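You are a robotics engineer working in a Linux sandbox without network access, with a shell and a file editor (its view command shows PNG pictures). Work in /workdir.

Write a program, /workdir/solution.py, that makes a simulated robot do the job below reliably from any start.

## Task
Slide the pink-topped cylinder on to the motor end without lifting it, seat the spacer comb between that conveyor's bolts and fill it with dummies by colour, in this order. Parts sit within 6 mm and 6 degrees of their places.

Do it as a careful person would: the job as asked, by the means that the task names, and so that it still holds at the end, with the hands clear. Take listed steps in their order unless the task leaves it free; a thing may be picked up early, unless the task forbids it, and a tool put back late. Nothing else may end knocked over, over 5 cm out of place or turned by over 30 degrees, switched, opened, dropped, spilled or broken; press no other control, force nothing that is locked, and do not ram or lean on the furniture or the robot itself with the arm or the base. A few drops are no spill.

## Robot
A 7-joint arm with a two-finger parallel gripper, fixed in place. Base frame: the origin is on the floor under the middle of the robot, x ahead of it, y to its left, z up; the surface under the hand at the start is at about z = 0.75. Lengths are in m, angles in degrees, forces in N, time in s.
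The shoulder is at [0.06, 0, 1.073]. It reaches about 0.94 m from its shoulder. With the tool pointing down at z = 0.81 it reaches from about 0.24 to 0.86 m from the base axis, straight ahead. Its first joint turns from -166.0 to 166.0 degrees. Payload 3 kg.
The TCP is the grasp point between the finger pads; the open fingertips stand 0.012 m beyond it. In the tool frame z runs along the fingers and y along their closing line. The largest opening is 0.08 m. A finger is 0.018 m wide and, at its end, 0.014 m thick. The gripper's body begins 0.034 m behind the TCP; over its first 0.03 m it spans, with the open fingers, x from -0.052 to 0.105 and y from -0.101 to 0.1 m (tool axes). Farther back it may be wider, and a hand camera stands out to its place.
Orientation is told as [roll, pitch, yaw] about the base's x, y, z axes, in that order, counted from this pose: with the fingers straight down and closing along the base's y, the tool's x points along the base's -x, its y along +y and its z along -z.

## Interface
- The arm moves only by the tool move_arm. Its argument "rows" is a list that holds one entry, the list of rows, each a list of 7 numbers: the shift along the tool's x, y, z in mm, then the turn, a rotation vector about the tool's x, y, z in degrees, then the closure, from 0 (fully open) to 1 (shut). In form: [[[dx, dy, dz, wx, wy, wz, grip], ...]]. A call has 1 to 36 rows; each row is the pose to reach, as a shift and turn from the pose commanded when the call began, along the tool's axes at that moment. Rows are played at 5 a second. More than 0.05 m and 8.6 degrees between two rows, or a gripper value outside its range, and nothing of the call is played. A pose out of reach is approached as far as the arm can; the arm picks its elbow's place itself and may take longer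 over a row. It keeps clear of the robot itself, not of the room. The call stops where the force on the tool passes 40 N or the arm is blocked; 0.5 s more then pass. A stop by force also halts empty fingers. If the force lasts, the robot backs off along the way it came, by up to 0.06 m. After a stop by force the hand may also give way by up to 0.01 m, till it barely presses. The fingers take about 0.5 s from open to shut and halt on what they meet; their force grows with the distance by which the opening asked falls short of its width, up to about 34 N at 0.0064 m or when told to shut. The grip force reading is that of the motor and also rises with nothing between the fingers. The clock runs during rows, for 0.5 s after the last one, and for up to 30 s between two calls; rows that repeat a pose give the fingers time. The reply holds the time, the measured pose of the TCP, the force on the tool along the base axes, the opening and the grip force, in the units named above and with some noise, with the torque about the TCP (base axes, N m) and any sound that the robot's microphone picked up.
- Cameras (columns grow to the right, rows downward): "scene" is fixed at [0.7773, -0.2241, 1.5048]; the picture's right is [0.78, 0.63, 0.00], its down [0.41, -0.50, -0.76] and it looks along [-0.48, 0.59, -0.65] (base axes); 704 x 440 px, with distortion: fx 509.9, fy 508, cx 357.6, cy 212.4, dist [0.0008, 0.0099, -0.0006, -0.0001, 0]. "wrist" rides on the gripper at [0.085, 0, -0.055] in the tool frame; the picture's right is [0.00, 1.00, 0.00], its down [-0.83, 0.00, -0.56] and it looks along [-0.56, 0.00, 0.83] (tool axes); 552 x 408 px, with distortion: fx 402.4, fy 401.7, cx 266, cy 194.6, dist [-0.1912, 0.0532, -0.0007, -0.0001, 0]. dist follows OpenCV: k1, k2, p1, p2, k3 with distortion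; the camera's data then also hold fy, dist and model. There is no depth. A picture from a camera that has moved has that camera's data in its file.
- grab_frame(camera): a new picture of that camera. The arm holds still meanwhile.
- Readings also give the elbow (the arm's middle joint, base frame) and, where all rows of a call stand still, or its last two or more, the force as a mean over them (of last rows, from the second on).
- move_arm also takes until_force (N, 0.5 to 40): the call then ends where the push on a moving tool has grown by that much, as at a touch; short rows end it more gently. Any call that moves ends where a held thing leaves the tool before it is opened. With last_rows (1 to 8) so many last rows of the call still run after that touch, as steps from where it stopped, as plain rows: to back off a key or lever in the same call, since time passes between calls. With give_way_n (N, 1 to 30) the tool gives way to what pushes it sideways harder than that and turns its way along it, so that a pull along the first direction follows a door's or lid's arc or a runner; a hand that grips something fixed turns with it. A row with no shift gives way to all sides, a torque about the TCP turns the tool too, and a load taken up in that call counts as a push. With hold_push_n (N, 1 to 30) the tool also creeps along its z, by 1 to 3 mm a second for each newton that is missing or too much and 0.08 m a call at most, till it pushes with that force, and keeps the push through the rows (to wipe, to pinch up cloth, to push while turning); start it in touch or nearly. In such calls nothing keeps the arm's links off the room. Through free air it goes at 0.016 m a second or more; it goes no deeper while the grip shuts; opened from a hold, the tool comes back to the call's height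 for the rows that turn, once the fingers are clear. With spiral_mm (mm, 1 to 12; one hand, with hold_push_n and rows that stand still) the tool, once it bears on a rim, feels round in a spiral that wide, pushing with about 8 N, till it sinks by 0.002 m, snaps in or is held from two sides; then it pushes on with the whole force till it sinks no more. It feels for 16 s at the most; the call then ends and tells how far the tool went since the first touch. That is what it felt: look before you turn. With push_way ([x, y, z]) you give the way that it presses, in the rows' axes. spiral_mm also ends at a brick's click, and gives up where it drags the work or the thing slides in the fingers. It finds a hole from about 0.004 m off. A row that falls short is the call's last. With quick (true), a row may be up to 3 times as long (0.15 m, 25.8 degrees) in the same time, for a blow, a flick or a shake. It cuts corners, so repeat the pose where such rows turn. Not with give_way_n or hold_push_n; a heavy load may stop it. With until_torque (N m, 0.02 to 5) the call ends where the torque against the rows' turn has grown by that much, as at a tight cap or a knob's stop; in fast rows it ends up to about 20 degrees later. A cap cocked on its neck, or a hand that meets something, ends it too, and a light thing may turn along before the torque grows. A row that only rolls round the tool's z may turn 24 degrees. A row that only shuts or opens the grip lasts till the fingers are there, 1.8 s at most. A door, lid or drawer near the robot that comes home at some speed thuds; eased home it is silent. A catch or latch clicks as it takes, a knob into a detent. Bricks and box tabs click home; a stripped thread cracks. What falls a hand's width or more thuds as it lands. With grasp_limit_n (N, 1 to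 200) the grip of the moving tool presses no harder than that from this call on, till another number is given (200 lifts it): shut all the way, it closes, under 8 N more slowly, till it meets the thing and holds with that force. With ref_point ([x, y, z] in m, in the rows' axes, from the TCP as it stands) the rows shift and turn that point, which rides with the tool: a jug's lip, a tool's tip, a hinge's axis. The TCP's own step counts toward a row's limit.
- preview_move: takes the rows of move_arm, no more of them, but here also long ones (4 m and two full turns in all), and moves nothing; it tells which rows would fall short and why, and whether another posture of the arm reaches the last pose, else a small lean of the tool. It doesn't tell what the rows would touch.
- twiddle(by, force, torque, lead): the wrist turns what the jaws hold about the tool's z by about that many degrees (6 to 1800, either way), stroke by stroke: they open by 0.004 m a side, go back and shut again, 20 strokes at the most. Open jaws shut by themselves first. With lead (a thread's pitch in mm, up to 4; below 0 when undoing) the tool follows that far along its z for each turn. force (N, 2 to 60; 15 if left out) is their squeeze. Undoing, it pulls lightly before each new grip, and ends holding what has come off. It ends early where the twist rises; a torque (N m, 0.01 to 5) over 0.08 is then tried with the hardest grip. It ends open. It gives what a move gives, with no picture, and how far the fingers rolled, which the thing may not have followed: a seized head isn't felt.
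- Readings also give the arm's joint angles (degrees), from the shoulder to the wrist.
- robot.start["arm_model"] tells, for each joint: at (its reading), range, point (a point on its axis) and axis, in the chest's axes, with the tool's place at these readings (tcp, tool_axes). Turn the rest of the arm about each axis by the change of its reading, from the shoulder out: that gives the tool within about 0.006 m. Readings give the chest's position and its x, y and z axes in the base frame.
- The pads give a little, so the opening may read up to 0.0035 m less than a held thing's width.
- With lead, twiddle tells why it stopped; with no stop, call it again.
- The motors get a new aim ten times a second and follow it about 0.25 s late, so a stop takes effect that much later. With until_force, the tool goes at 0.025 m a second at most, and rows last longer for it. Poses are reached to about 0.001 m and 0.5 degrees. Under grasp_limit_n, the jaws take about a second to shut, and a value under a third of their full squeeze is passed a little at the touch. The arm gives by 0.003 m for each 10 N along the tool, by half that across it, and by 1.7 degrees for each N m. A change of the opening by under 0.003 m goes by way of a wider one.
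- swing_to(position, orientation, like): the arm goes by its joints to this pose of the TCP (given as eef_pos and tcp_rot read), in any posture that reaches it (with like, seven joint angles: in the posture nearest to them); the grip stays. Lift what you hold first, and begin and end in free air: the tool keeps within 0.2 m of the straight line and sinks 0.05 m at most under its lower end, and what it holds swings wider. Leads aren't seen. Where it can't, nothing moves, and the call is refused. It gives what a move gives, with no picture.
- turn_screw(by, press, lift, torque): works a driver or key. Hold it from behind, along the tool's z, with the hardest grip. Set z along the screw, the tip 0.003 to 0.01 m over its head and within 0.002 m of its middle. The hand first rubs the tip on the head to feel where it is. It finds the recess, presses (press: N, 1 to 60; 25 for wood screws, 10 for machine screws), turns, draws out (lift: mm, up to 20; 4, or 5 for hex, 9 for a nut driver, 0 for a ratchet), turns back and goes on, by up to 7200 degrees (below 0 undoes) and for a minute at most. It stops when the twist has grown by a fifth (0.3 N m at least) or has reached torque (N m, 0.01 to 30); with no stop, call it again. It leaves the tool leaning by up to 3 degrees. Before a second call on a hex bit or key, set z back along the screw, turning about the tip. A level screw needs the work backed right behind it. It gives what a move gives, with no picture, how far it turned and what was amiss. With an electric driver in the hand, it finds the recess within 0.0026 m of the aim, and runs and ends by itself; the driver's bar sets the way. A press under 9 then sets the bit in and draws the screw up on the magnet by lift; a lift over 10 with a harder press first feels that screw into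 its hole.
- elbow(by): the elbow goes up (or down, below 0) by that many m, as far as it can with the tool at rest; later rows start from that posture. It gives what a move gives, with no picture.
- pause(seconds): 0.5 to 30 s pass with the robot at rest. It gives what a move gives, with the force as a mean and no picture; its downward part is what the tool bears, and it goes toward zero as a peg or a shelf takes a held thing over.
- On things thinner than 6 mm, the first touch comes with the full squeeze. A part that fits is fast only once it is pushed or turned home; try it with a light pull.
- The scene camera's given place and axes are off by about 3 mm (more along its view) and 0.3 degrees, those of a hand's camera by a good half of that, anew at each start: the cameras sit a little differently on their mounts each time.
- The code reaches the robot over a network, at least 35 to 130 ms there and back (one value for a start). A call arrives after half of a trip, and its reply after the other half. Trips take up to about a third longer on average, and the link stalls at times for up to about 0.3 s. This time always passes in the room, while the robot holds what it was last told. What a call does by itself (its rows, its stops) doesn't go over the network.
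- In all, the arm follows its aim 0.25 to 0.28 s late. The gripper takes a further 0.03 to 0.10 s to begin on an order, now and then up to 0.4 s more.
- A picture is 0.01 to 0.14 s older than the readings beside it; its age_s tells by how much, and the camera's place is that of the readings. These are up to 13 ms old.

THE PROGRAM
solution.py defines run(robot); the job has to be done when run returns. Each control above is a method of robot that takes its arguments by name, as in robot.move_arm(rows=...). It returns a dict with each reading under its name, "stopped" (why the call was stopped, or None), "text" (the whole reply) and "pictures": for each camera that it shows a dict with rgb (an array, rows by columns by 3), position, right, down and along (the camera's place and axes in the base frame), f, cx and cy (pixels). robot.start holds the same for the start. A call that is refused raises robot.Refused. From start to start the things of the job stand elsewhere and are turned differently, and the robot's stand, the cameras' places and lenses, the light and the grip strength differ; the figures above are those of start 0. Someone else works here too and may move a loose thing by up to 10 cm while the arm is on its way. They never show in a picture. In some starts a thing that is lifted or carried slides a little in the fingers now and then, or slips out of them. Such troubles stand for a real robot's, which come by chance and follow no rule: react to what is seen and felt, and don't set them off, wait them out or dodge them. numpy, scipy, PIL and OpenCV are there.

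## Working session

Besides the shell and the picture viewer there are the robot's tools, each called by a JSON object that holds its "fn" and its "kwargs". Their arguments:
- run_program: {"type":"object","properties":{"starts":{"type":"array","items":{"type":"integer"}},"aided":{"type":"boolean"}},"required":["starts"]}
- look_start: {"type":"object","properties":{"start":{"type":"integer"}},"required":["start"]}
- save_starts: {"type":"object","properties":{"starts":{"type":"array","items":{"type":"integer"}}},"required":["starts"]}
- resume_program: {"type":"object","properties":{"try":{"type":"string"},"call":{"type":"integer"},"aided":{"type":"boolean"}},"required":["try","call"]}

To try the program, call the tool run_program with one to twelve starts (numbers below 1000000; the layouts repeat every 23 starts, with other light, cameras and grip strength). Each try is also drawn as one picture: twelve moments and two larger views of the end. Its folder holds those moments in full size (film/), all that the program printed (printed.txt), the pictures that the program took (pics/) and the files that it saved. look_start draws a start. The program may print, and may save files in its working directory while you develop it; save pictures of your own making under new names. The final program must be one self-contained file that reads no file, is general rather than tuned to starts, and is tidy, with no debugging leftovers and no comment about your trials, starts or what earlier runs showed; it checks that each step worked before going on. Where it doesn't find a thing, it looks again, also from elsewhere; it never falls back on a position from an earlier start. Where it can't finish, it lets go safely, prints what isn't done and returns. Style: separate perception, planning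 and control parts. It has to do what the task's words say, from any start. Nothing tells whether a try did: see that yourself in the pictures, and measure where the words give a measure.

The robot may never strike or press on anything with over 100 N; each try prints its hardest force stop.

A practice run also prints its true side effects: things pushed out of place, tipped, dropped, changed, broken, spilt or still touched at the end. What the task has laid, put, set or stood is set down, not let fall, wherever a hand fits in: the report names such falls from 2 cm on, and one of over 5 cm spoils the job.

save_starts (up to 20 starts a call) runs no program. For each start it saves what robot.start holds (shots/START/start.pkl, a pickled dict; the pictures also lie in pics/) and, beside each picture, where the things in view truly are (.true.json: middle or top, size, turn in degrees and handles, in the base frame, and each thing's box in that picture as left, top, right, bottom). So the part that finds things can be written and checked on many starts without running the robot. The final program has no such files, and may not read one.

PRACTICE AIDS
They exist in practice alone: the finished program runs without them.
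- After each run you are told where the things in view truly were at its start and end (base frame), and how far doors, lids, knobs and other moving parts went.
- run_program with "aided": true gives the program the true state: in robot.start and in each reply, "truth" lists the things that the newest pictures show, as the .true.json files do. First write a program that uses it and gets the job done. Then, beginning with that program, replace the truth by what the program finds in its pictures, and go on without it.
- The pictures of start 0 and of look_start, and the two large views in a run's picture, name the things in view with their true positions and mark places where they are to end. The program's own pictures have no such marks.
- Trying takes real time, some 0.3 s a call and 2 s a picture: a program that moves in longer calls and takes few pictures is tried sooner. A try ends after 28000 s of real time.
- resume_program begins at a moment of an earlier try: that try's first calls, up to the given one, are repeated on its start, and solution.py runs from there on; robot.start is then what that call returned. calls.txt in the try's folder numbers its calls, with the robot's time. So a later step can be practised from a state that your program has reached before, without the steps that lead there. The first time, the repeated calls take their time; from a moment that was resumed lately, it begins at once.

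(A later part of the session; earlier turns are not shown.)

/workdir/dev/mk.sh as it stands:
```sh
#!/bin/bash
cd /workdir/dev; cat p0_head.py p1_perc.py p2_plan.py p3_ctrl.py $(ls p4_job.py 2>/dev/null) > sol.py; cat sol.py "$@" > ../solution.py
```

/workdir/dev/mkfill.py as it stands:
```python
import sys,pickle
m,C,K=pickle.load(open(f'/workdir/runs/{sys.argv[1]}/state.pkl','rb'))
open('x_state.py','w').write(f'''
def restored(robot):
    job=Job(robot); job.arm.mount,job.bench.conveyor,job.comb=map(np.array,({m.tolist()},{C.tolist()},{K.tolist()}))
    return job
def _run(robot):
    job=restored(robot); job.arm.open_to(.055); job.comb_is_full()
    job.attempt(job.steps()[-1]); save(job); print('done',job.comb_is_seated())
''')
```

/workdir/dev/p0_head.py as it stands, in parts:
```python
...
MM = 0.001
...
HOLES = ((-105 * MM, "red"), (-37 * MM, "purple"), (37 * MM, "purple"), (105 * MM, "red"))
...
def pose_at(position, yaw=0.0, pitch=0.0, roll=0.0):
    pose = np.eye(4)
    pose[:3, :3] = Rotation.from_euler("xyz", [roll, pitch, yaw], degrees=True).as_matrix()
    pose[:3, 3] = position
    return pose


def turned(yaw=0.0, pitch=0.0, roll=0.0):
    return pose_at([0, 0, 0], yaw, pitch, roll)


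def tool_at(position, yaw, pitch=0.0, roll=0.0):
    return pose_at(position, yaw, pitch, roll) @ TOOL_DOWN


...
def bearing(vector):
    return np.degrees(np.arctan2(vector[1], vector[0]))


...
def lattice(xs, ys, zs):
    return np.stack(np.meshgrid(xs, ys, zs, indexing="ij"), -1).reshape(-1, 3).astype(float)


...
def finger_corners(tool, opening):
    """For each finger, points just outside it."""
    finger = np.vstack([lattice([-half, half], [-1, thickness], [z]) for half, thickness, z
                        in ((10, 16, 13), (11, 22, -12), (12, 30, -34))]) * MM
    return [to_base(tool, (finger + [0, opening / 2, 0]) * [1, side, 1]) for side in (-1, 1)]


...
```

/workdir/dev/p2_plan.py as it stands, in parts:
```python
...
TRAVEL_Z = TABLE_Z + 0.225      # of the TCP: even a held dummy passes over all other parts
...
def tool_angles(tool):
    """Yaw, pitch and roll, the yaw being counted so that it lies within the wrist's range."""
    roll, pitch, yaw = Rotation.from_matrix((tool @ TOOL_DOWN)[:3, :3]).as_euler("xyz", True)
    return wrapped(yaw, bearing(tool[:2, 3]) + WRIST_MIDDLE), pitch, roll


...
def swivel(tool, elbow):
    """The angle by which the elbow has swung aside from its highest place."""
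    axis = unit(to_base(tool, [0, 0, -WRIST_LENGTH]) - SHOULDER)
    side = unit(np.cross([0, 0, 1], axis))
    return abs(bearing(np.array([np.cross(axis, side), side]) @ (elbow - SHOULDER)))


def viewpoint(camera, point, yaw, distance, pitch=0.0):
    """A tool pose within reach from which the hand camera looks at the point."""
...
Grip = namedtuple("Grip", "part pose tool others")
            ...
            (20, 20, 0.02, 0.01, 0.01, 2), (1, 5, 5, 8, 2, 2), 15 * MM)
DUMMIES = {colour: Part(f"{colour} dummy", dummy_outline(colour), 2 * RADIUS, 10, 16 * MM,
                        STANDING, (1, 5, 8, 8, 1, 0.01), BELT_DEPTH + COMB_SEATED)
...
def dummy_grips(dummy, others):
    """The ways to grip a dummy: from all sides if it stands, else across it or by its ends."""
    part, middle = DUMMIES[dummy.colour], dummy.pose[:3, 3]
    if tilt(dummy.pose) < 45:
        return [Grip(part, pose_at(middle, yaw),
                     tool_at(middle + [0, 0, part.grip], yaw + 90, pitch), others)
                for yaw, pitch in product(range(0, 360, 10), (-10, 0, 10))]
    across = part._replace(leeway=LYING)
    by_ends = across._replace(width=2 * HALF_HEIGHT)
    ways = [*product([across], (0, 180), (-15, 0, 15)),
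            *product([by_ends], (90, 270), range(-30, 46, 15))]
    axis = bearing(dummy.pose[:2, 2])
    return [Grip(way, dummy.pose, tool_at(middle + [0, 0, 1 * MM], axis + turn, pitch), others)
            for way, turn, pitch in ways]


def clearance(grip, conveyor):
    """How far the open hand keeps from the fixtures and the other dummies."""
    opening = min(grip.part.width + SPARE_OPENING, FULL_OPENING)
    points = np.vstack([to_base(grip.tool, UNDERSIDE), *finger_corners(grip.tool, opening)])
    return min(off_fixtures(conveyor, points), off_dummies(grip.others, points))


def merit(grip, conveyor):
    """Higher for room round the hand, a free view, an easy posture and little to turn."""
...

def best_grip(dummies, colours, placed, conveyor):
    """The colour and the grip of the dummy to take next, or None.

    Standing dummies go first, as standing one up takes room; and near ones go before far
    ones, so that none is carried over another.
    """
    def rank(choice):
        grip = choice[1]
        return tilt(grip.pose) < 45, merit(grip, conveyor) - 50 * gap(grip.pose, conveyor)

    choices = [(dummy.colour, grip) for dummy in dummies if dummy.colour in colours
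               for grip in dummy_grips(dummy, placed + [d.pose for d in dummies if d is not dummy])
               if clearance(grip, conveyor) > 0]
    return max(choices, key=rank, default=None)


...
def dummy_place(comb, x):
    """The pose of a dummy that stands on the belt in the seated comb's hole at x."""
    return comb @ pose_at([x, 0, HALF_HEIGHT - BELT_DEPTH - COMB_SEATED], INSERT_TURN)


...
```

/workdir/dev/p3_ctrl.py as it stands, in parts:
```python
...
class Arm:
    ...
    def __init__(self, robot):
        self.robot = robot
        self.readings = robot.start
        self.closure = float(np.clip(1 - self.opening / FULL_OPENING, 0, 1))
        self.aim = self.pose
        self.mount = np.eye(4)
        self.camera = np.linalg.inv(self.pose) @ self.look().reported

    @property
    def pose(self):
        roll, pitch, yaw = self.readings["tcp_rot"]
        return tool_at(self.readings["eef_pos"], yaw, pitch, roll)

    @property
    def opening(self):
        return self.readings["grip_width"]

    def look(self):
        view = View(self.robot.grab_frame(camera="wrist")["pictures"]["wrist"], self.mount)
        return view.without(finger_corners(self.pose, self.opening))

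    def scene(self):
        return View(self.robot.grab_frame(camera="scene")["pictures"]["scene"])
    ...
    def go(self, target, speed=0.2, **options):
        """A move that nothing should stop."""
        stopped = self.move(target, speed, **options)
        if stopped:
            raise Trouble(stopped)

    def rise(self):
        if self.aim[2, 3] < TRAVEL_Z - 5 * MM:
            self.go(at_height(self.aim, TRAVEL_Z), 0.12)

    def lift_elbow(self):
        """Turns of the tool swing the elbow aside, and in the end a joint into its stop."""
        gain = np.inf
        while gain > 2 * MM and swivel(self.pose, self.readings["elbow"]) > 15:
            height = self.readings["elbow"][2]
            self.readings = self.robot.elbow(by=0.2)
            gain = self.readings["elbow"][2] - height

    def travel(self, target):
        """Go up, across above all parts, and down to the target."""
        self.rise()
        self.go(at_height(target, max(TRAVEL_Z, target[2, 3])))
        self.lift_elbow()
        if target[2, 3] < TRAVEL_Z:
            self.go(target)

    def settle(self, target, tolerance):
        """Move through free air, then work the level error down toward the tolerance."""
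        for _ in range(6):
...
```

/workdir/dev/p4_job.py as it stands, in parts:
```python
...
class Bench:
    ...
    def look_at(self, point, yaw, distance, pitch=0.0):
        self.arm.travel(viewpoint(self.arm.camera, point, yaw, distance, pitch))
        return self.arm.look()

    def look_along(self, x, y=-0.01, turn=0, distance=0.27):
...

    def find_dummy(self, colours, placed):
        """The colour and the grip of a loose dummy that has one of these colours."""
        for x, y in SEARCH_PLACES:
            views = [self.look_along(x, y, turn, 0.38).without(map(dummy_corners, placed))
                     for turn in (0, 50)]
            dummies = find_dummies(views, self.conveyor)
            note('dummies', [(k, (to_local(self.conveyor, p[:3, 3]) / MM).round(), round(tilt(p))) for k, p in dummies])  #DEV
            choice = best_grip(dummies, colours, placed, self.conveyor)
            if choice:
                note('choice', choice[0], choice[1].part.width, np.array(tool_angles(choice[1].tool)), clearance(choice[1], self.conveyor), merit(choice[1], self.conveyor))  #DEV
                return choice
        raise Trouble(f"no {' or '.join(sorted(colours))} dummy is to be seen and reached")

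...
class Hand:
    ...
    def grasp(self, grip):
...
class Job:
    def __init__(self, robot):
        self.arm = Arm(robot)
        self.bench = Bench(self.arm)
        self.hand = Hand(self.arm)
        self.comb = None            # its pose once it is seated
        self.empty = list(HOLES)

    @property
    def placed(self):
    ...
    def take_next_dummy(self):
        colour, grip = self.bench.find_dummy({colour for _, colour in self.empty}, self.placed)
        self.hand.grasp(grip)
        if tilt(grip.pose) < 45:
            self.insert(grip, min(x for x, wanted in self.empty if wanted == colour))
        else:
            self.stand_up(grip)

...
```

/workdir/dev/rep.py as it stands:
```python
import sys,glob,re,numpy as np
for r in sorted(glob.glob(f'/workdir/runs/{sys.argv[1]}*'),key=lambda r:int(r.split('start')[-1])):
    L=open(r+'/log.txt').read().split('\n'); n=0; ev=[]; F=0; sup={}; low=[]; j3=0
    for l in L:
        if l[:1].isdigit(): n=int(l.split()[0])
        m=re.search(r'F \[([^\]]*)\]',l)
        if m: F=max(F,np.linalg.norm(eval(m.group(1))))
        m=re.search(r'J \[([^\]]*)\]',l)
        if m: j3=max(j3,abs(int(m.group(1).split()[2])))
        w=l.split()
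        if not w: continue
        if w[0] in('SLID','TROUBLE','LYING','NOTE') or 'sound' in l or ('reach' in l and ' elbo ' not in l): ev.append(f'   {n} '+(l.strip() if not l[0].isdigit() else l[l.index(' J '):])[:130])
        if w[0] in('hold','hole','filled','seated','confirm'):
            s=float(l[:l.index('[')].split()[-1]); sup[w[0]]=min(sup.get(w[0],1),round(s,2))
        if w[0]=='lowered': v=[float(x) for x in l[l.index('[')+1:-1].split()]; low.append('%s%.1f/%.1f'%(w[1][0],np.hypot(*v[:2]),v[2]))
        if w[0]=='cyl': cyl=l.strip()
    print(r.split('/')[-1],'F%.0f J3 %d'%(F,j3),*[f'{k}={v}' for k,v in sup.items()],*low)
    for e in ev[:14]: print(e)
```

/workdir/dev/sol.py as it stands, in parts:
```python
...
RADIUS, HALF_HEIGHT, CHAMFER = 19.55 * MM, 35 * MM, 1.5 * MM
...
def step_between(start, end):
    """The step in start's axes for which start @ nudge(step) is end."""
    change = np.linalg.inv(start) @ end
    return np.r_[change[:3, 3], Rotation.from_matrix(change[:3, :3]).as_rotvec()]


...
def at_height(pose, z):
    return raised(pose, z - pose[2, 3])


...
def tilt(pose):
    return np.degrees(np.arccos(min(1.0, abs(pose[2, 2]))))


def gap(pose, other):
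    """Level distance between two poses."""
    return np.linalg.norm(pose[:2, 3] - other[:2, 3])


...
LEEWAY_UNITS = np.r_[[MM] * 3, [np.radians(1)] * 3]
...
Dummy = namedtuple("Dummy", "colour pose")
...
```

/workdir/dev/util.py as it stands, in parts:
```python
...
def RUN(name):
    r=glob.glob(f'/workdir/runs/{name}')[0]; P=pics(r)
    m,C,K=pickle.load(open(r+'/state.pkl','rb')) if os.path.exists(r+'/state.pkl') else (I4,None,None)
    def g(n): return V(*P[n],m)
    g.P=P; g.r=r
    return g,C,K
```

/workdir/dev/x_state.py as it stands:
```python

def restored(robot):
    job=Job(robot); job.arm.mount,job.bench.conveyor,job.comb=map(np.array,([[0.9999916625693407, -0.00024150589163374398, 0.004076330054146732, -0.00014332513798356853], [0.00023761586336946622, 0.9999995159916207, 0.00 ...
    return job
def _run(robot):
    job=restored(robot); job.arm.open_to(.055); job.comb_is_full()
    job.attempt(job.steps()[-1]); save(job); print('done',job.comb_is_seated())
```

```bash
cd /workdir/dev && python - <<'E'
import re
def sub(f,a,b):
    s=open(f).read(); assert s.count(a)==1,(f,a,s.count(a)); open(f,'w').write(s.replace(a,b))
sub('p0_head.py','''    finger = np.vstack([lattice([-half, half], [-1, thickness], [z]) for half, thickness, z
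                        in ((10, 16, 13), (11, 22, -12), (12, 30, -34))]) * MM
''','''    finger = np.vstack([lattice(np.linspace(-half, half, 5), np.linspace(-1, back, 4), [z])
                        for half, back, z in ((10, 16, 13), (11, 22, -12), (12, 30, -34))]) * MM
''')
sub('p2_plan.py','''    ways = [*product([across], (0, 180), (-15, 0, 15)),
            *product([by_ends], (90, 270), range(-30, 46, 15))]
    axis = bearing(dummy.pose[:2, 2])
    return [Grip(way, dummy.pose, tool_at(middle + [0, 0, 1 * MM], axis + turn, pitch), others)
            for way, turn, pitch in ways]
''','''    ways = [*product([(across, 5 * MM)], (0, 180), range(-30, 46, 15)),
            *product([(by_ends, 9 * MM)], (90, 270), range(-30, 46, 15))]
    axis = bearing(dummy.pose[:2, 2])
    return [Grip(way, dummy.pose, tool_at(middle + [0, 0, height], axis + turn, pitch), others)
            for (way, height), turn, pitch in ways]
''')
E
./mk.sh x_dev.py; cat > t13.py <<'E'
from util import *
import time
for name in sys.argv[1:]:
  g,C,K=RUN(name); print(name, 'heading',round(bearing(C[:2,0])),C[:2,3])
  placed=[dummy_place(K,x) for x,_ in HOLES[:3]]
  for x in (-100,100,220):
    for y,fl in ((-60,-85),(-70,-85),(-85,-85),(-120,-95),(-130,-95),(-140,-95),(-160,-95),(-350,-95)):
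        row=[]
        for yaw in (0,20,45,70,90,110,135,160,None):
            if yaw is None: pose=C@pose_at(np.array([x,y,fl+35])*MM); ext=19.5
            else:
                pose=C@pose_at(np.array([x,y,fl+19.55])*MM,yaw-90)@turned(roll=-90)
                ext=35*abs(np.sin(np.radians(yaw)))+(17 if fl==-95 else 19.5)*abs(np.cos(np.radians(yaw)))
            if y+ext>(-100 if fl==-95 else -36): row.append('    .    '); continue
            ch=best_grip([Dummy('red',pose)],{'red'},placed,C)
            if ch is None: row.append('   NONE  '); continue
            gr=ch[1]; row.append('%s%+3.0f c%2.0f '%('E' if gr.part.width>.05 else 'A',tool_angles(gr.tool)[1],clearance(gr,C)/MM))
        print('%4d %4d'%(x,y),*row)
E
python t13.py 029_start9
```

```text
029_start9 heading -45 [0.51 0.55]
-100  -60    NONE       .         .         .         .         .         .         .        NONE  
-100  -70 E-30 c 3     NONE       .         .         .         .         .        NONE   A-10 c 5 
-100  -85 E-30 c10  E-30 c 8     NONE   A-30 c 1  A-30 c 8  A-30 c 8     NONE      NONE   A-10 c12 
-100 -120 E +0 c10      .         .         .         .         .         .         .     A +0 c16 
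-100 -130 E +0 c16  E +0 c 6      .         .         .         .         .     E +0 c 6  A +0 c26 
-100 -140 E +0 c16  E +0 c11  E +0 c 6  A +0 c12  A +0 c12  A +0 c12  A +0 c 2  E +0 c11  A +0 c23 
-100 -160 E +0 c16  E +0 c16  E +0 c13  A +0 c12  A +0 c12  A +0 c12  E +0 c13  E +0 c16  A +0 c18 
-100 -350 E +0 c16  E +0 c16  E +0 c16  E +0 c16  E +0 c16  E +0 c16  E +0 c16  E +0 c16  A +0 c38 
 100  -60    NONE       .         .         .         .         .         .         .        NONE  
 100  -70 E-30 c 3     NONE       .         .         .         .         .        NONE   A-10 c 4 
 100  -85 E-30 c10     NONE      NONE   A-30 c 8  A-30 c 8  A-30 c 1     NONE   E-30 c 8  A-10 c12 
 100 -120 E +0 c10      .         .         .         .         .         .         .     A +0 c21 
 100 -130 E +0 c16  E +0 c 6      .         .         .         .         .     E +0 c 6  A +0 c15 
 100 -140 E +0 c16  E +0 c11  E-15 c 5  A +0 c12  A +0 c12  A +0 c12  E +0 c 6  E +0 c11  A +0 c25 
 100 -160 E +0 c16  E +0 c16  E +0 c13  A +0 c12  A +0 c12  A +0 c12  E +0 c13  E +0 c16  A +0 c21 
 100 -350 E +0 c16  E +0 c16  E +0 c16  E +0 c16  E +0 c16  E +0 c16  E +0 c16  E +0 c16  A +0 c38 
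 220  -60    NONE       .         .         .         .         .         .         .        NONE  
 220  -70 E-30 c 3  E-30 c 1      .         .         .         .         .        NONE   A-10 c 5 
 220  -85 E-30 c12  E-30 c12     NONE   A-30 c 1  A-30 c 8  A-30 c 8     NONE      NONE   A-10 c12 
 220 -120 E+15 c13      .         .         .         .         .         .         .     A +0 c19 
 220 -130 E +0 c16  E +0 c 6      .         .         .         .         .     E +0 c 6  A +0 c16 
 220 -140 E +0 c16  E +0 c11  E +0 c 6  A +0 c12  A +0 c12  A +0 c12  A +0 c 2  E +0 c11  A +0 c21 
 220 -160 E +0 c16  E +0 c16  E +0 c13  A +0 c12  A +0 c12  A +0 c12  E +0 c13  E +0 c16  A +0 c18 
 220 -350 E +0 c16  E +0 c16  E +0 c16  E +0 c16  E +0 c16  E +0 c16  E +0 c16  E +0 c16  A +0 c38 
```

```bash
cd /workdir/dev && python - <<'E'
import re
L=open('../runs/029_start7/log.txt').read().split('\n')
for l in L:
    m=re.search(r'J \[([^\]]*)\]',l)
    if m:
        n=int(l.split()[0]); j=[int(x) for x in m.group(1).split()]
        if abs(j[2])>55 or 212<n<240: print(re.sub(r'F \[.*w ','w ',l)[:150])
E
```

```text
213 move 8 {'until_force': 6} t 355.5 [340.2  67.2 770.3] [0.6, 15.0, 60.0] w 0.0799 0.1 J [ -6  12  15 164 -43  21  -8]  
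214 move 2  t 356.5 [340.2  67.1 770.4] [0.6, 15.0, 59.5] w 0.0799 0.0 J [ -6  12  15 164 -43  21  -8]  
216 move 3 {'grasp_limit_n': 10} t 358.9 [340.2  67.1 770.4] [0.6, 15.0, 59.5] w 0.0699 8.2 J [ -6  12  15 164 -43  21  -8]  
217 move 12  t 361.9 [340.3  67.1 905.1] [0.6, 15.0, 59.5] w 0.0699 7.6 J [ -1 -23  21 168  -2  45 -40]  
219 move 16  t 365.8 [ 394.6 -124.5  905.8] [0.8, 0.0, -0.3] w 0.0699 7.7 J [-24 -14   4 163   3  31 -23]  
221 move 10  t 368.6 [ 397.  -125.   789.4] [1.2, -0.3, -0.3] w 0.0699 7.8 J [-25  11   4 162   3   8 -23]  
222 move 21 {'until_force': 4} t 371.5 [ 397.7 -125.2  770.5] [1.2, -0.2, -0.3] w lies on the row's line, as far along as the tool got"}
223 move 3  t 372.9 [ 397.7 -125.1  770.6] [1.2, -0.3, -0.3] w 0.0797 0.1 J [-24  16   4 160   3   4 -23]  
224 move 14  t 376.2 [ 397.4 -124.9  975. ] [1.2, -0.2, -0.3] w 0.0797 0.1 J [-24 -25   4 160   4  46 -23]  
225 move 3  t 378.4 [ 397.5 -124.9  975. ] [1.2, -0.2, -0.3] w 0.0704 0.0 J [-24 -25   4 160   4  45 -23]  
226 move 27  t 384.4 [ 395.8 -108.2  974.6] [0.2, 45.1, 89.8] w 0.07 0.0 J [-17 -24  16 162 -51  53 -54]  
227 move 7  t 386.3 [ 395.4 -108.8  824.9] [0.1, 45.1, 90.2] w 0.07 0.1 J [-22   7  18 157 -80  48 -21]  
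229 move 4  t 387.9 [ 399.  -108.2  804.5] [0.2, 45.1, 89.7] w 0.07 0.0 J [-21  12  17 155 -82  49 -18]  
230 move 8 {'until_force': 6} t 390.3 [ 398.8 -108.2  769.7] [0.2, 45.1, 89.7] w 0.07 0.2 J [-22  20  18 152 -88  51 -12]  
231 move 2  t 391.3 [ 398.8 -108.3  769.7] [0.2, 45.1, 89.7] w 0.07 0.2 J [-22  20  18 152 -88  51 -12]  
233 move 3 {'grasp_limit_n': 10} t 394.9 [ 398.8 -108.3  769.7] [0.2, 45.1, 89.7] w 0.0393 9.0 J [-22  20  18 152 -88  51 -12]  
234 move 5  t 396.5 [ 398.4 -108.1  809.9] [0.2, 45.1, 89.7] w 0.0393 8.5 J [-23  11  19 156 -82  49 -19]  
236 move 18  t 400.2 [ 396.8 -122.7  823.6] [0.0, -32.5, 90.1] w the measured one'}
237 move 3  t 401.6 [ 397.7 -122.   823.8] [-0.1, -32.5, 90.1] w 0.0554 0.0 J [ -75   12   44  152   30   41 -147]  
238 move 11  t 404.4 [ 396.6 -122.3  975. ] [-0.1, -32.5, 90.1] w 0.0554 0.0 J [ -75  -19   42  148   40   74 -148]  
239 move 17  t 408.4 [ 607.  -124.5 1010.4] [-0.2, 0.0, 40.2] w 0.0554 0.1 J [-78  15  68 120 -17  55 -41]  
241 move 9  t 410.9 [ 588.2  -75.3 1010.6] [0.0, -0.1, 0.1] w 0.0554 0.1 J [-74   4  67 126  -4  52  -5]  
284 move 19  t 486.6 [ 606.1 -124.8 1011.1] [0.0, -0.1, 40.0] w 0.055 0.0 J [-117  -33   97  118   37   63  -78]  
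285 elbo  {'by': 0.2} t 488.5 [ 606.2 -125.  1010.9] [0.0, -0.1, 40.0] w 1'}
287 move 9  t 491.1 [ 587.7  -75.6 1010.5] [-0.2, -0.3, 0.2] w 0.055 0.1 J [-132   -2  123  126    2   52  -10]  
289 move 14  t 494.6 [ 297.  -195.9 1084.5] [0.1, -0.2, 0.1] w 0.055 0.0 J [-151   78  131  152  -48   96    8]  
290 elbo  {'by': 0.2} t 495.8 [ 297.1 -196.  1084.2] [0.1, -0.1, 0.2] w 1'}
291 elbo  {'by': 0.2} t 496.7 [ 297.1 -195.8 1084.4] [0.1, -0.2, 0.1] w 1'}
293 move 11  t 499.6 [ 344.1 -293.5 1084.4] [0.1, -0.3, 50.1] w 0.055 0.0 J [-140   76  120  136  -58   99  -47]  
294 elbo  {'by': 0.2} t 501.1 [ 343.8 -293.4 1084.3] [0.1, -0.2, 50.1] w 1'}
295 elbo  {'by': 0.2} t 502.0 [ 343.7 -293.5 1084.5] [0.1, -0.3, 50.1] w 1'}
297 move 3  t 506.9 [ 343.7 -293.5 1084.5] [0.1, -0.3, 50.1] w 0.069 0.0 J [-163   45  126  140  -36   74  -66]  
298 move 9  t 509.4 [ 394.8 -125.6  974.1] [-0.1, 0.3, 59.8] w 0.069 0.0 J [-140   50  118  156  -49   63  -43]  
299 elbo  {'by': 0.2} t 510.7 [ 395.  -125.2  973.9] [0.0, 0.2, 59.8] w 1'}
300 elbo  {'by': 0.2} t 511.6 [ 395.  -125.5  974.1] [-0.1, 0.2, 59.8] w 1'}
301 move 6  t 513.4 [ 395.1 -126.8  855.9] [0.0, -0.1, 60.3] w 0.069 0.0 J [-132   13  103  162  -32   24  -59]  
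303 move 4  t 514.9 [ 394.2 -125.5  835.8] [0.0, -0.1, 60.3] w 0.069 0.1 J [-110    6   84  163  -20   17  -67]  
308 move 10  t 524.7 [ 395.4 -124.2  920.2] [0.0, -0.1, 59.9] w 0.0393 12.0 J [-146   31  118  160  -41   43  -51]  
309 elbo  {'by': 0.2} t 525.8 [ 395.3 -124.1  919.8] [0.0, 0.0, 59.9] w 1'}
310 elbo  {'by': 0.2} t 526.9 [ 395.6 -124.3  920. ] [0.0, -0.1, 59.9] w 1'}
311 elbo  {'by': 0.2} t 527.7 [ 395.6 -124.3  920. ] [0.0, 0.0, 59.9] w 1'}
313 move 10  t 530.5 [ 506.9 -111.8  920.2] [0.0, 0.0, 59.9] w 0.0393 11.5 J [-126    1  111  144   -2   36  -73]  
315 move 12  t 533.6 [ 646.7 -111.7  919.9] [-0.3, 0.2, 59.9] w 0.0393 11.7 J [-143  -29  129  115   30   49  -90]  
316 elbo  {'by': 0.2} t 534.9 [ 646.6 -112.   919.6] [-0.3, 0.2, 59.9] w 1'}
319 move 3  t 536.4 [ 647.  -112.3  905.1] [0.2, 0.0, 59.9] w 0.0393 11.4 J [-157  -25  145  116   20   45  -84]  
320 move 2  t 537.4 [ 646.8 -112.5  903.8] [0.2, 0.0, 59.9] w 0.0393 11.6 J [-156  -26  143  116   22   45  -85]  
321 move 26 {'until_force': 5} t 541.7 [ 646.1 -112.4  879.7] [0.2, 0.0, 59.9] w lies on the row's line, as far along as the tool got"}
322 move 3  t 543.1 [ 646.1 -112.5  879.7] [0.2, 0.0, 59.9] w 0.055 0.1 J [-143  -36  129  115   38   48  -95]  
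323 move 7  t 545.1 [ 645.9 -111.8  974.7] [0.2, 0.0, 59.9] w 0.055 0.2 J [-135  -28  119  113   29   57  -90]  
324 move 5  t 546.7 [ 607.  -125.  1010.4] [-0.1, 0.0, 39.9] w 0.055 0.1 J [-122  -20  106  120   23   57  -69]  
325 elbo  {'by': 0.2} t 548.4 [ 607.4 -124.4 1010.2] [-0.2, 0.0, 40.0] w 1'}
327 move 9  t 551.0 [ 588.   -75.5 1009.6] [-0.2, -0.3, 0.1] w 0.055 0.0 J [-131   -3  122  126    3   52  -10]  
329 move 8  t 553.4 [ 569.5 -255.8  993.9] [-0.1, 0.1, -0.1] w 0.055 0.0 J [-146  -19  116  119   21   55  -41]  
330 elbo  {'by': 0.2} t 554.5 [ 569.6 -255.6  994. ] [-0.1, 0.1, -0.1] w 1'}
332 move 9  t 557.0 [ 606.6 -125.3 1009.6] [-0.1, 0.2, 40.1] w 0.055 0.0 J [-134  -12  120  120   12   55  -62]  
334 move 9  t 559.6 [ 589.   -76.  1010.1] [0.0, 0.3, -0.1] w 0.055 0.1 J [-121   -5  112  126    6   53  -12]  
```

```bash
cd /workdir/dev && cat > sub.py <<'E'
def sub(f,a,b):
    s=open(f).read(); assert s.count(a)==1,(f,a,s.count(a)); open(f,'w').write(s.replace(a,b))
E
python - <<'E'
from sub import sub
sub('p2_plan.py','''    ways = [*product([(across, 5 * MM)], (0, 180), range(-30, 46, 15)),
            *product([(by_ends, 9 * MM)], (90, 270), range(-30, 46, 15))]
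    axis = bearing(dummy.pose[:2, 2])
    return [Grip(way, dummy.pose, tool_at(middle + [0, 0, height], axis + turn, pitch), others)
            for (way, height), turn, pitch in ways]
''','''    axis = bearing(dummy.pose[:2, 2])
    return [Grip(way, dummy.pose, tool_at(middle + [0, 0, height], yaw + flip, pitch), others)
            for way, height, yaw in ((across, 5 * MM, axis), (by_ends, 9 * MM, axis + 90))
            for flip, pitch in product((0, 180), range(-40, 41, 10))]
''')
sub('p2_plan.py','''def best_grip(dummies, colours, placed, conveyor):
    """The colour and the grip of the dummy to take next, or None.

    Standing dummies go first, as standing one up takes room; and near ones go before far
    ones, so that none is carried over another.
    """
    def rank(choice):
        grip = choice[1]
        return tilt(grip.pose) < 45, merit(grip, conveyor) - 50 * gap(grip.pose, conveyor)
''','''def best_grip(dummies, colours, placed, failed, conveyor):
    """The colour and the grip of the dummy to take next, or None.

    Grips like the failed ones come last. Standing dummies go first, as standing one up takes
    room; and near ones go before far ones, so that none is carried over another.
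    """
    def rank(choice):
        grip = choice[1]
        failures = sum(np.abs(step_between(other.tool, grip.tool) / LEEWAY_UNITS).max() < 15
                       for other in failed)
        return (-failures, tilt(grip.pose) < 45,
                merit(grip, conveyor) - 50 * gap(grip.pose, conveyor))
''')
sub('p4_job.py','''    def find_dummy(self, colours, placed):''','''    def find_dummy(self, colours, placed, failed):''')
sub('p4_job.py','''best_grip(dummies, colours, placed, self.conveyor)''','''best_grip(dummies, colours, placed, failed, self.conveyor)''')
sub('p4_job.py','''        self.empty = list(HOLES)
''','''        self.empty = list(HOLES)
        self.failed = []            # grips that did not get hold of a dummy
''')
sub('p4_job.py','''        colour, grip = self.bench.find_dummy({colour for _, colour in self.empty}, self.placed)
        self.hand.grasp(grip)
''','''        colours = {colour for _, colour in self.empty}
        colour, grip = self.bench.find_dummy(colours, self.placed, self.failed)
        try:
            self.hand.grasp(grip)
        except Trouble:
            self.failed.append(grip)
            raise
''')
sub('p3_ctrl.py','''        gain = np.inf
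        while gain > 2 * MM and swivel(self.pose, self.readings["elbow"]) > 15:
            height = self.readings["elbow"][2]
            self.readings = self.robot.elbow(by=0.2)
            gain = self.readings["elbow"][2] - height
''','''        gain = np.inf
        while gain > 2 * MM and (self.twist > 40 or swivel(self.pose, self.readings["elbow"]) > 15):
            height = self.readings["elbow"][2]
            self.readings = self.robot.elbow(by=0.2)
            gain = self.readings["elbow"][2] - height

    def unwind(self):
        """With the hand high and empty, undo a half turn that the upper arm has made."""
        if self.twist > 90:
            _, lean, _, *others = self.readings["joint angles"]
            like = [float(angle) for angle in (bearing(self.pose[:2, 3]), -lean, 0, *others)]
            with suppress(self.robot.Refused):
                self.readings = self.robot.swing_to(position=self.readings["eef_pos"],
                                                    orientation=self.readings["tcp_rot"], like=like)
            self.aim = self.pose
''')
sub('p3_ctrl.py','''    def look(self):
''','''    @property
    def twist(self):
        """How far the upper arm is turned about its own axis."""
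        return abs(self.readings["joint angles"][2])

    def look(self):
''')
sub('p4_job.py','''        self.arm.travel(viewpoint(self.arm.camera, point, yaw, distance, pitch))
''','''        self.arm.travel(viewpoint(self.arm.camera, point, yaw, distance, pitch))
        self.arm.unwind()
''')
E
python mkfill.py 029_start7; ./mk.sh x_dev.py x_state.py; python t13.py 029_start7 | head -12
```

```text
029_start7 heading -90 [ 0.65 -0.07]Traceback (most recent call last):
  File "/workdir/dev/t13.py", line 15, in <module>
    ch=best_grip([Dummy('red',pose)],{'red'},placed,C)
TypeError: best_grip() missing 1 required positional argument: 'conveyor'
```

{"fn": "resume_program", "kwargs": {"try": "029_start7", "call": 283}}

```text
start 7: the program ran to its end; ended at 551 s after 42 calls; force stops 0; side effects: none; picture: runs/030_start7/film.png
truly, at the start (base frame, m): pink-topped cylinder middle [0.65, 0.139, 0.864], turned -90.0 degrees; spacer comb middle [0.499, 0.054, 0.771], turned -89.0 degrees; red dummy middle [0.476, -0.181, 0.785], turned 119.0 degrees; purple dummy middle [0.382, -0.121, 0.785], turned -144.0 degrees; purple dummy middle [0.399, 0.031, 0.785], turned 162.0 degrees; red dummy middle [0.486, -0.318, 0.785], turned 118.0 degrees; front drive wheel middle [0.641, -0.316, 0.801], turned to 0.0 degrees (shut 0.0, open 360.0); front belt selector middle [0.546, -0.522, 0.802], turned to 0.0 degrees (shut -45.0, open 45.0); speed table note middle [0.569, -0.421, 0.751], its own corners [[0.517, -0.371, 0.75], [0.516, -0.471, 0.75], [0.621, -0.471, 0.75], [0.622, -0.371, 0.75]], 100% lying open; sensor lead middle [0.634, -0.328, 0.759]; power switch middle [0.609, -0.51, 0.796], turned to 11.0 degrees (shut -11.0,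 open 11.0); rear belt selector middle [0.546, -0.588, 0.802], turned to 0.0 degrees (shut -45.0, open 45.0); pin note middle [0.662, -0.411, 0.75], its own corners [[0.638, -0.369, 0.75], [0.655, -0.458, 0.75], [0.686, -0.452, 0.75], [0.668, -0.363, 0.75]], 100% lying open; control lead middle [0.729, -0.337, 0.788]
truly, at the end (base frame, m): pink-topped cylinder middle [0.647, -0.283, 0.864], turned -90.0 degrees; spacer comb middle [0.646, -0.076, 0.852], turned -90.0 degrees; red dummy middle [0.647, 0.03, 0.864], turned 120.0 degrees; purple dummy middle [0.646, -0.038, 0.864], turned -144.0 degrees; purple dummy middle [0.646, -0.113, 0.864], turned 63.0 degrees; red dummy middle [0.647, -0.18, 0.864], turned 115.0 degrees; pink-spot cap middle [0.647, -0.283, 0.896], turned -90.0 degrees; front idler wheel middle [0.641, 0.159, 0.801], turned to 0.0 degrees (shut 0.0, open 360.0); front drive wheel middle [0.641, -0.316, 0.801], turned to 0.0 degrees (shut 0.0, open 360.0); sensor lead middle [0.634, -0.328, 0.759]; control lead middle [0.729, -0.337, 0.788]; pin note middle [0.662, -0.411, 0.75], its own corners [[0.638, -0.369, 0.75], [0.655, -0.458, 0.75], [0.686, -0.452, 0.75], [0.668, -0.363, 0.75]], 100% lying open; speed table note middle [0.569, -0.421, 0.751], its own corners [[0.517, -0.371, 0.75], [0.516, -0.471, 0.75], [0.621, -0.471, 0.75], [0.622, -0.371, 0.75]], 100% lying open; rear drive wheel middle [0.893, -0.304, 0.801], turned to 0.0 degrees (shut 0.0, open 360.0); rear idler wheel middle [0.893, 0.168, 0.801], turned to 0.0 degrees (shut 0.0, open 360.0)
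truly, parts that move: front drive wheel turns from 0 (shut) to 360 (open) degrees: 0 at the start, 0 to 0 on the way, 0 at the end; front belt selector turns from -45 (shut) to 45 (open) degrees: 0 at the start, 0 to 0 on the way, 0 at the end; power switch turns from -11 (shut) to 11 (open) degrees: 11 at the start, 11 to 11 on the way, 11 at the end; rear belt selector turns from -45 (shut) to 45 (open) degrees: 0 at the start, 0 to 0 on the way, 0 at the end; rear drive wheel turns from 0 (shut) to 360 (open) degrees: 0 at the start, 0 to 0 on the way, 0 at the end; front idler wheel turns from 0 (shut) to 360 (open) degrees: 0 at the start, 0 to 0 on the way, 0 at the end; rear idler wheel turns from 0 (shut) to 360 (open) degrees: 0 at the start, 0 to 0 on the way, 0 at the end; speed dial turns from 0 (shut) to 180 (open) degrees: 90 at the start, 90 to 90 on the way, 90 at the end
done True
```

```bash
cd /workdir/dev && grep -E "^[0-9]+ (move|elbo|swin)" ../runs/030_start7/log.txt | sed -e 's/F \[[^]]*\] T \[[^]]*\]//' -e 's/{.position.*} t/t/' | cut -c1-135 | head -22
```

```text
2 move 3  t 483.6 [ 395.7 -125.2  974.2] [-0.1, -45.0, 89.8]  w 0.055 0.1 J [ -90  -12   52  144   42   82 -152]  
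3 move 19  t 488.0 [ 605.9 -124.5 1012.1] [0.1, -0.2, 40.2]  w 0.055 0.0 J [-117  -33   96  118   37   63  -79]  
4 elbo  {'by': 0.2} t 489.9 [ 606.1 -124.8 1012.6] [0.1, -0.2, 40.2]  w 0.055 0.0 J [-152   -8  138  120    7   54  -58]  {'out of reac
5 elbo  {'by': 0.2} t 490.8 [ 606.  -124.6 1012.3] [0.1, -0.2, 40.2]  w 0.055 0.0 J [-152   -8  138  120    7   54  -58]  {'out of reac
6 swin  t 495.7 [ 606.2 -124.7 1012.2] [0.1, -0.1, 40.1]  w 0.055 0.0 J [-11   6  -2 120   0  54 -53]  
8 move 9  t 498.2 [ 587.8  -75.1 1011.2] [0.0, -0.1, 0.1]  w 0.055 0.0 J [ -7   1  -1 126   0  52  -8]  
10 move 14  t 501.9 [ 296.9 -196.4 1085.3] [0.0, -0.1, 0.2]  w 0.055 0.0 J [-21 -48 -16 156 -13  70 -28]  
12 move 11  t 504.8 [ 344.1 -294.3 1085.7] [0.1, -0.3, 49.8]  w 0.055 0.1 J [ -7 -31 -36 141 -19  66 -80]  
13 elbo  {'by': 0.2} t 506.3 [ 344.  -294.2 1085.6] [0.1, -0.3, 49.8]  w 0.055 0.2 J [-37 -25  -8 142  -4  63 -93]  {'out of reach, app
15 move 3  t 511.3 [ 344.  -294.2 1085.8] [0.1, -0.3, 50.2]  w 0.069 0.0 J [-37 -25  -8 142  -4  63 -93]  
16 move 9  t 513.7 [ 395.1 -125.2  974.2] [0.0, 0.2, 60.0]  w 0.069 0.1 J [-25 -25   5 160   3  45 -83]  
17 move 6  t 515.5 [ 394.  -125.6  855.3] [0.0, 0.2, 60.0]  w 0.069 0.1 J [-26  -4   5 164   0  20 -81]  
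19 move 4  t 517.0 [ 394.9 -126.1  835.5] [0.0, 0.2, 60.0]  w 0.069 0.0 J [-26   0   5 164  -1  16 -80]  
20 move 8 {'until_force': 6} t 519.5 [ 395.7 -124.9  800.5] [0.0, 0.2, 60.0]  w 0.069 0.0 J [-25   8   4 162  -5   9 -77]  
21 move 2  t 520.5 [ 395.6 -125.   800.5] [-0.2, -0.3, 60.0]  w 0.069 0.1 J [-26   8   5 163  -3   9 -78]  
23 move 3 {'grasp_limit_n': 10} t 523.8 [ 395.6 -125.   800.6] [-0.2, -0.3, 60.0]  w 0.0392 10.8 J [-26   8   5 163  -3   9 -78]  
24 move 10  t 526.4 [ 395.2 -124.9  921. ] [-0.2, -0.3, 60.0]  w 0.0392 11.1 J [-26 -17   6 163   3  34 -83]  
26 move 10  t 529.2 [ 505.9 -112.7  919.2] [-0.2, -0.3, 60.0]  w 0.0392 11.4 J [-23   0   9 145   0  36 -75]  
28 move 12  t 532.3 [ 646.4 -113.3  919. ] [-0.2, -0.3, 60.0]  w 0.0392 11.2 J [-20  20   9 117  -4  44 -68]  
31 move 3  t 533.8 [ 646.4 -112.4  904.7] [-0.2, -0.3, 60.0]  w 0.0392 11.0 J [-20  21   9 117  -4  42 -68]  
32 move 27 {'until_force': 5} t 538.5 [ 646.3 -112.8  879.4] [-0.2, -0.3, 60.0]  w 0.0392 11.7 J [-19  24   8 117  -5  39 -68] stopped 
33 move 3  t 539.7 [ 646.3 -112.8  879.4] [-0.2, -0.3, 60.0]  w 0.055 0.1 J [-19  24   8 117  -5  39 -68]  
```

```bash
cd /workdir/dev && python - <<'E'
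from sub import sub
sub('p3_ctrl.py','''        """With the hand high and empty, undo a half turn that the upper arm has made."""
        if self.twist > 90:''','''        """If the empty hand is high enough to swing, undo a half turn of the upper arm."""
        if self.twist > 90 and self.pose[2, 3] > TRAVEL_Z + 0.08:''')
sub('p3_ctrl.py','''        self.rise()
        self.go(at_height(target, max(TRAVEL_Z, target[2, 3])))
''','''        self.rise()
        self.lift_elbow()
        self.go(at_height(target, max(TRAVEL_Z, target[2, 3])))
''')
sub('p2_plan.py','2 * RADIUS, 10, 16 * MM','2 * RADIUS, 200, 16 * MM')
E
sed -i "s/placed,C)/placed,[],C)/" t13.py; python mkfill.py 029_start9; ./mk.sh x_dev.py x_state.py; python t13.py 029_start7 | head -12
```

```text
029_start7 heading -90 [ 0.65 -0.07]
-100  -60    NONE       .         .         .         .         .         .         .        NONE  
-100  -70 E-30 c 3     NONE       .         .         .         .         .        NONE   A-10 c 3 
-100  -85 E-30 c10  E-30 c 8     NONE   A-30 c 1  A-20 c 8  A-30 c 8     NONE      NONE   A-10 c12 
-100 -120 E +0 c10      .         .         .         .         .         .         .     A +0 c19 
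-100 -130 E +0 c16  E +0 c 6      .         .         .         .         .     E +0 c 6  A +0 c19 
-100 -140 E +0 c16  E+10 c14  E +0 c 6  A +0 c12  A +0 c12  A +0 c12  E+10 c 5  E+10 c14  A +0 c17 
-100 -160 E +0 c16  E +0 c16  E +0 c13  A +0 c12  A +0 c12  A +0 c12  E +0 c13  E +0 c16  A +0 c21 
-100 -350 E+30 c12  E+30 c12  E+30 c12  E+40 c12  A+30 c 8  A+30 c 8  E+40 c12  E+30 c12  A+10 c36 
 100  -60    NONE       .         .         .         .         .         .         .        NONE  
 100  -70 E-30 c 3     NONE       .         .         .         .         .        NONE   A-10 c 3 
 100  -85 E-30 c10     NONE      NONE   A-30 c 8  A-20 c 8  A-30 c 1     NONE   E-30 c 8  A-10 c12 
```

{"fn": "resume_program", "kwargs": {"try": "029_start9", "call": 186}}

```text
start 9: the program ran to its end; ended at 461 s after 81 calls; force stops 0; side effects: none; picture: runs/031_start9/film.png
truly, at the start (base frame, m): pink-topped cylinder middle [0.361, 0.699, 0.864], turned -45.0 degrees; spacer comb middle [0.257, 0.475, 0.771], turned -55.0 degrees; red dummy middle [0.418, 0.334, 0.785], turned 122.0 degrees; purple dummy middle [0.575, 0.197, 0.785], turned -67.0 degrees; purple dummy middle [0.517, 0.335, 0.785], turned 111.0 degrees; red dummy middle [0.45, 0.271, 0.785], turned -166.0 degrees
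truly, at the end (base frame, m): pink-topped cylinder middle [0.657, 0.4, 0.864], turned -45.0 degrees; spacer comb middle [0.51, 0.545, 0.852], turned -45.0 degrees; red dummy middle [0.436, 0.62, 0.864], turned 128.0 degrees; purple dummy middle [0.484, 0.572, 0.864], turned -71.0 degrees; purple dummy middle [0.536, 0.519, 0.864], turned 169.0 degrees; red dummy middle [0.584, 0.472, 0.864], turned -172.0 degrees; pink-spot cap middle [0.657, 0.4, 0.896], turned -45.0 degrees; front idler wheel middle [0.34, 0.707, 0.801], turned to 0.0 degrees (shut 0.0, open 360.0); control lead middle [0.754, 0.418, 0.788]; pin note middle [0.758, 0.319, 0.75], its own corners [[0.712, 0.331, 0.75], [0.787, 0.281, 0.75], [0.804, 0.307, 0.75], [0.73, 0.357, 0.75]], 100% lying open; speed table note middle [0.7, 0.246, 0.751], its own corners [[0.628, 0.244, 0.75], [0.698, 0.174, 0.75], [0.772, 0.248, 0.75], [0.702, 0.319, 0.75]], 100% lying open; rear drive wheel middle [0.846, 0.558, 0.801], turned to 0.0 degrees (shut 0.0, open 360.0); rear idler wheel middle [0.513, 0.892, 0.801], turned to 0.0 degrees (shut 0.0, open 360.0)
truly, parts that move: front drive wheel turns from 0 (shut) to 360 (open) degrees: 0 at the start, 0 to 0 on the way, 0 at the end; power switch turns from -11 (shut) to 11 (open) degrees: 11 at the start, 11 to 11 on the way, 11 at the end; front belt selector turns from -45 (shut) to 45 (open) degrees: 0 at the start, 0 to 0 on the way, 0 at the end; rear belt selector turns from -45 (shut) to 45 (open) degrees: 0 at the start, 0 to 0 on the way, 0 at the end; rear drive wheel turns from 0 (shut) to 360 (open) degrees: 0 at the start, 0 to 0 on the way, 0 at the end; front idler wheel turns from 0 (shut) to 360 (open) degrees: 0 at the start, 0 to 0 on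 the way, 0 at the end; rear idler wheel turns from 0 (shut) to 360 (open) degrees: 0 at the start, 0 to 0 on the way, 0 at the end; speed dial turns from 0 (shut) to 180 (open) degrees: 90 at the start, 90 to 90 on the way, 90 at the end
done True
```

```bash
cd /workdir/dev && python rep.py 031; ./mk.sh x_dev.py
```

```text
031_start9 F2 J3 28 filled=0.86 confirm=1 hold=0.69 hole=1 seated=1 p0.3/-0.6
   20 LYING [ 104.75 -139.2   -75.57   50.   -250.    -75.45]
   22 SLID 0.6863 51 0.9804 [-0.46 -0.3  -0.8   1.48  0.11 -0.  ]
   24 SLID 0.8462 51 1.0 [ 0.27  0.48  1.07 -1.08  0.18 -0.  ]
```

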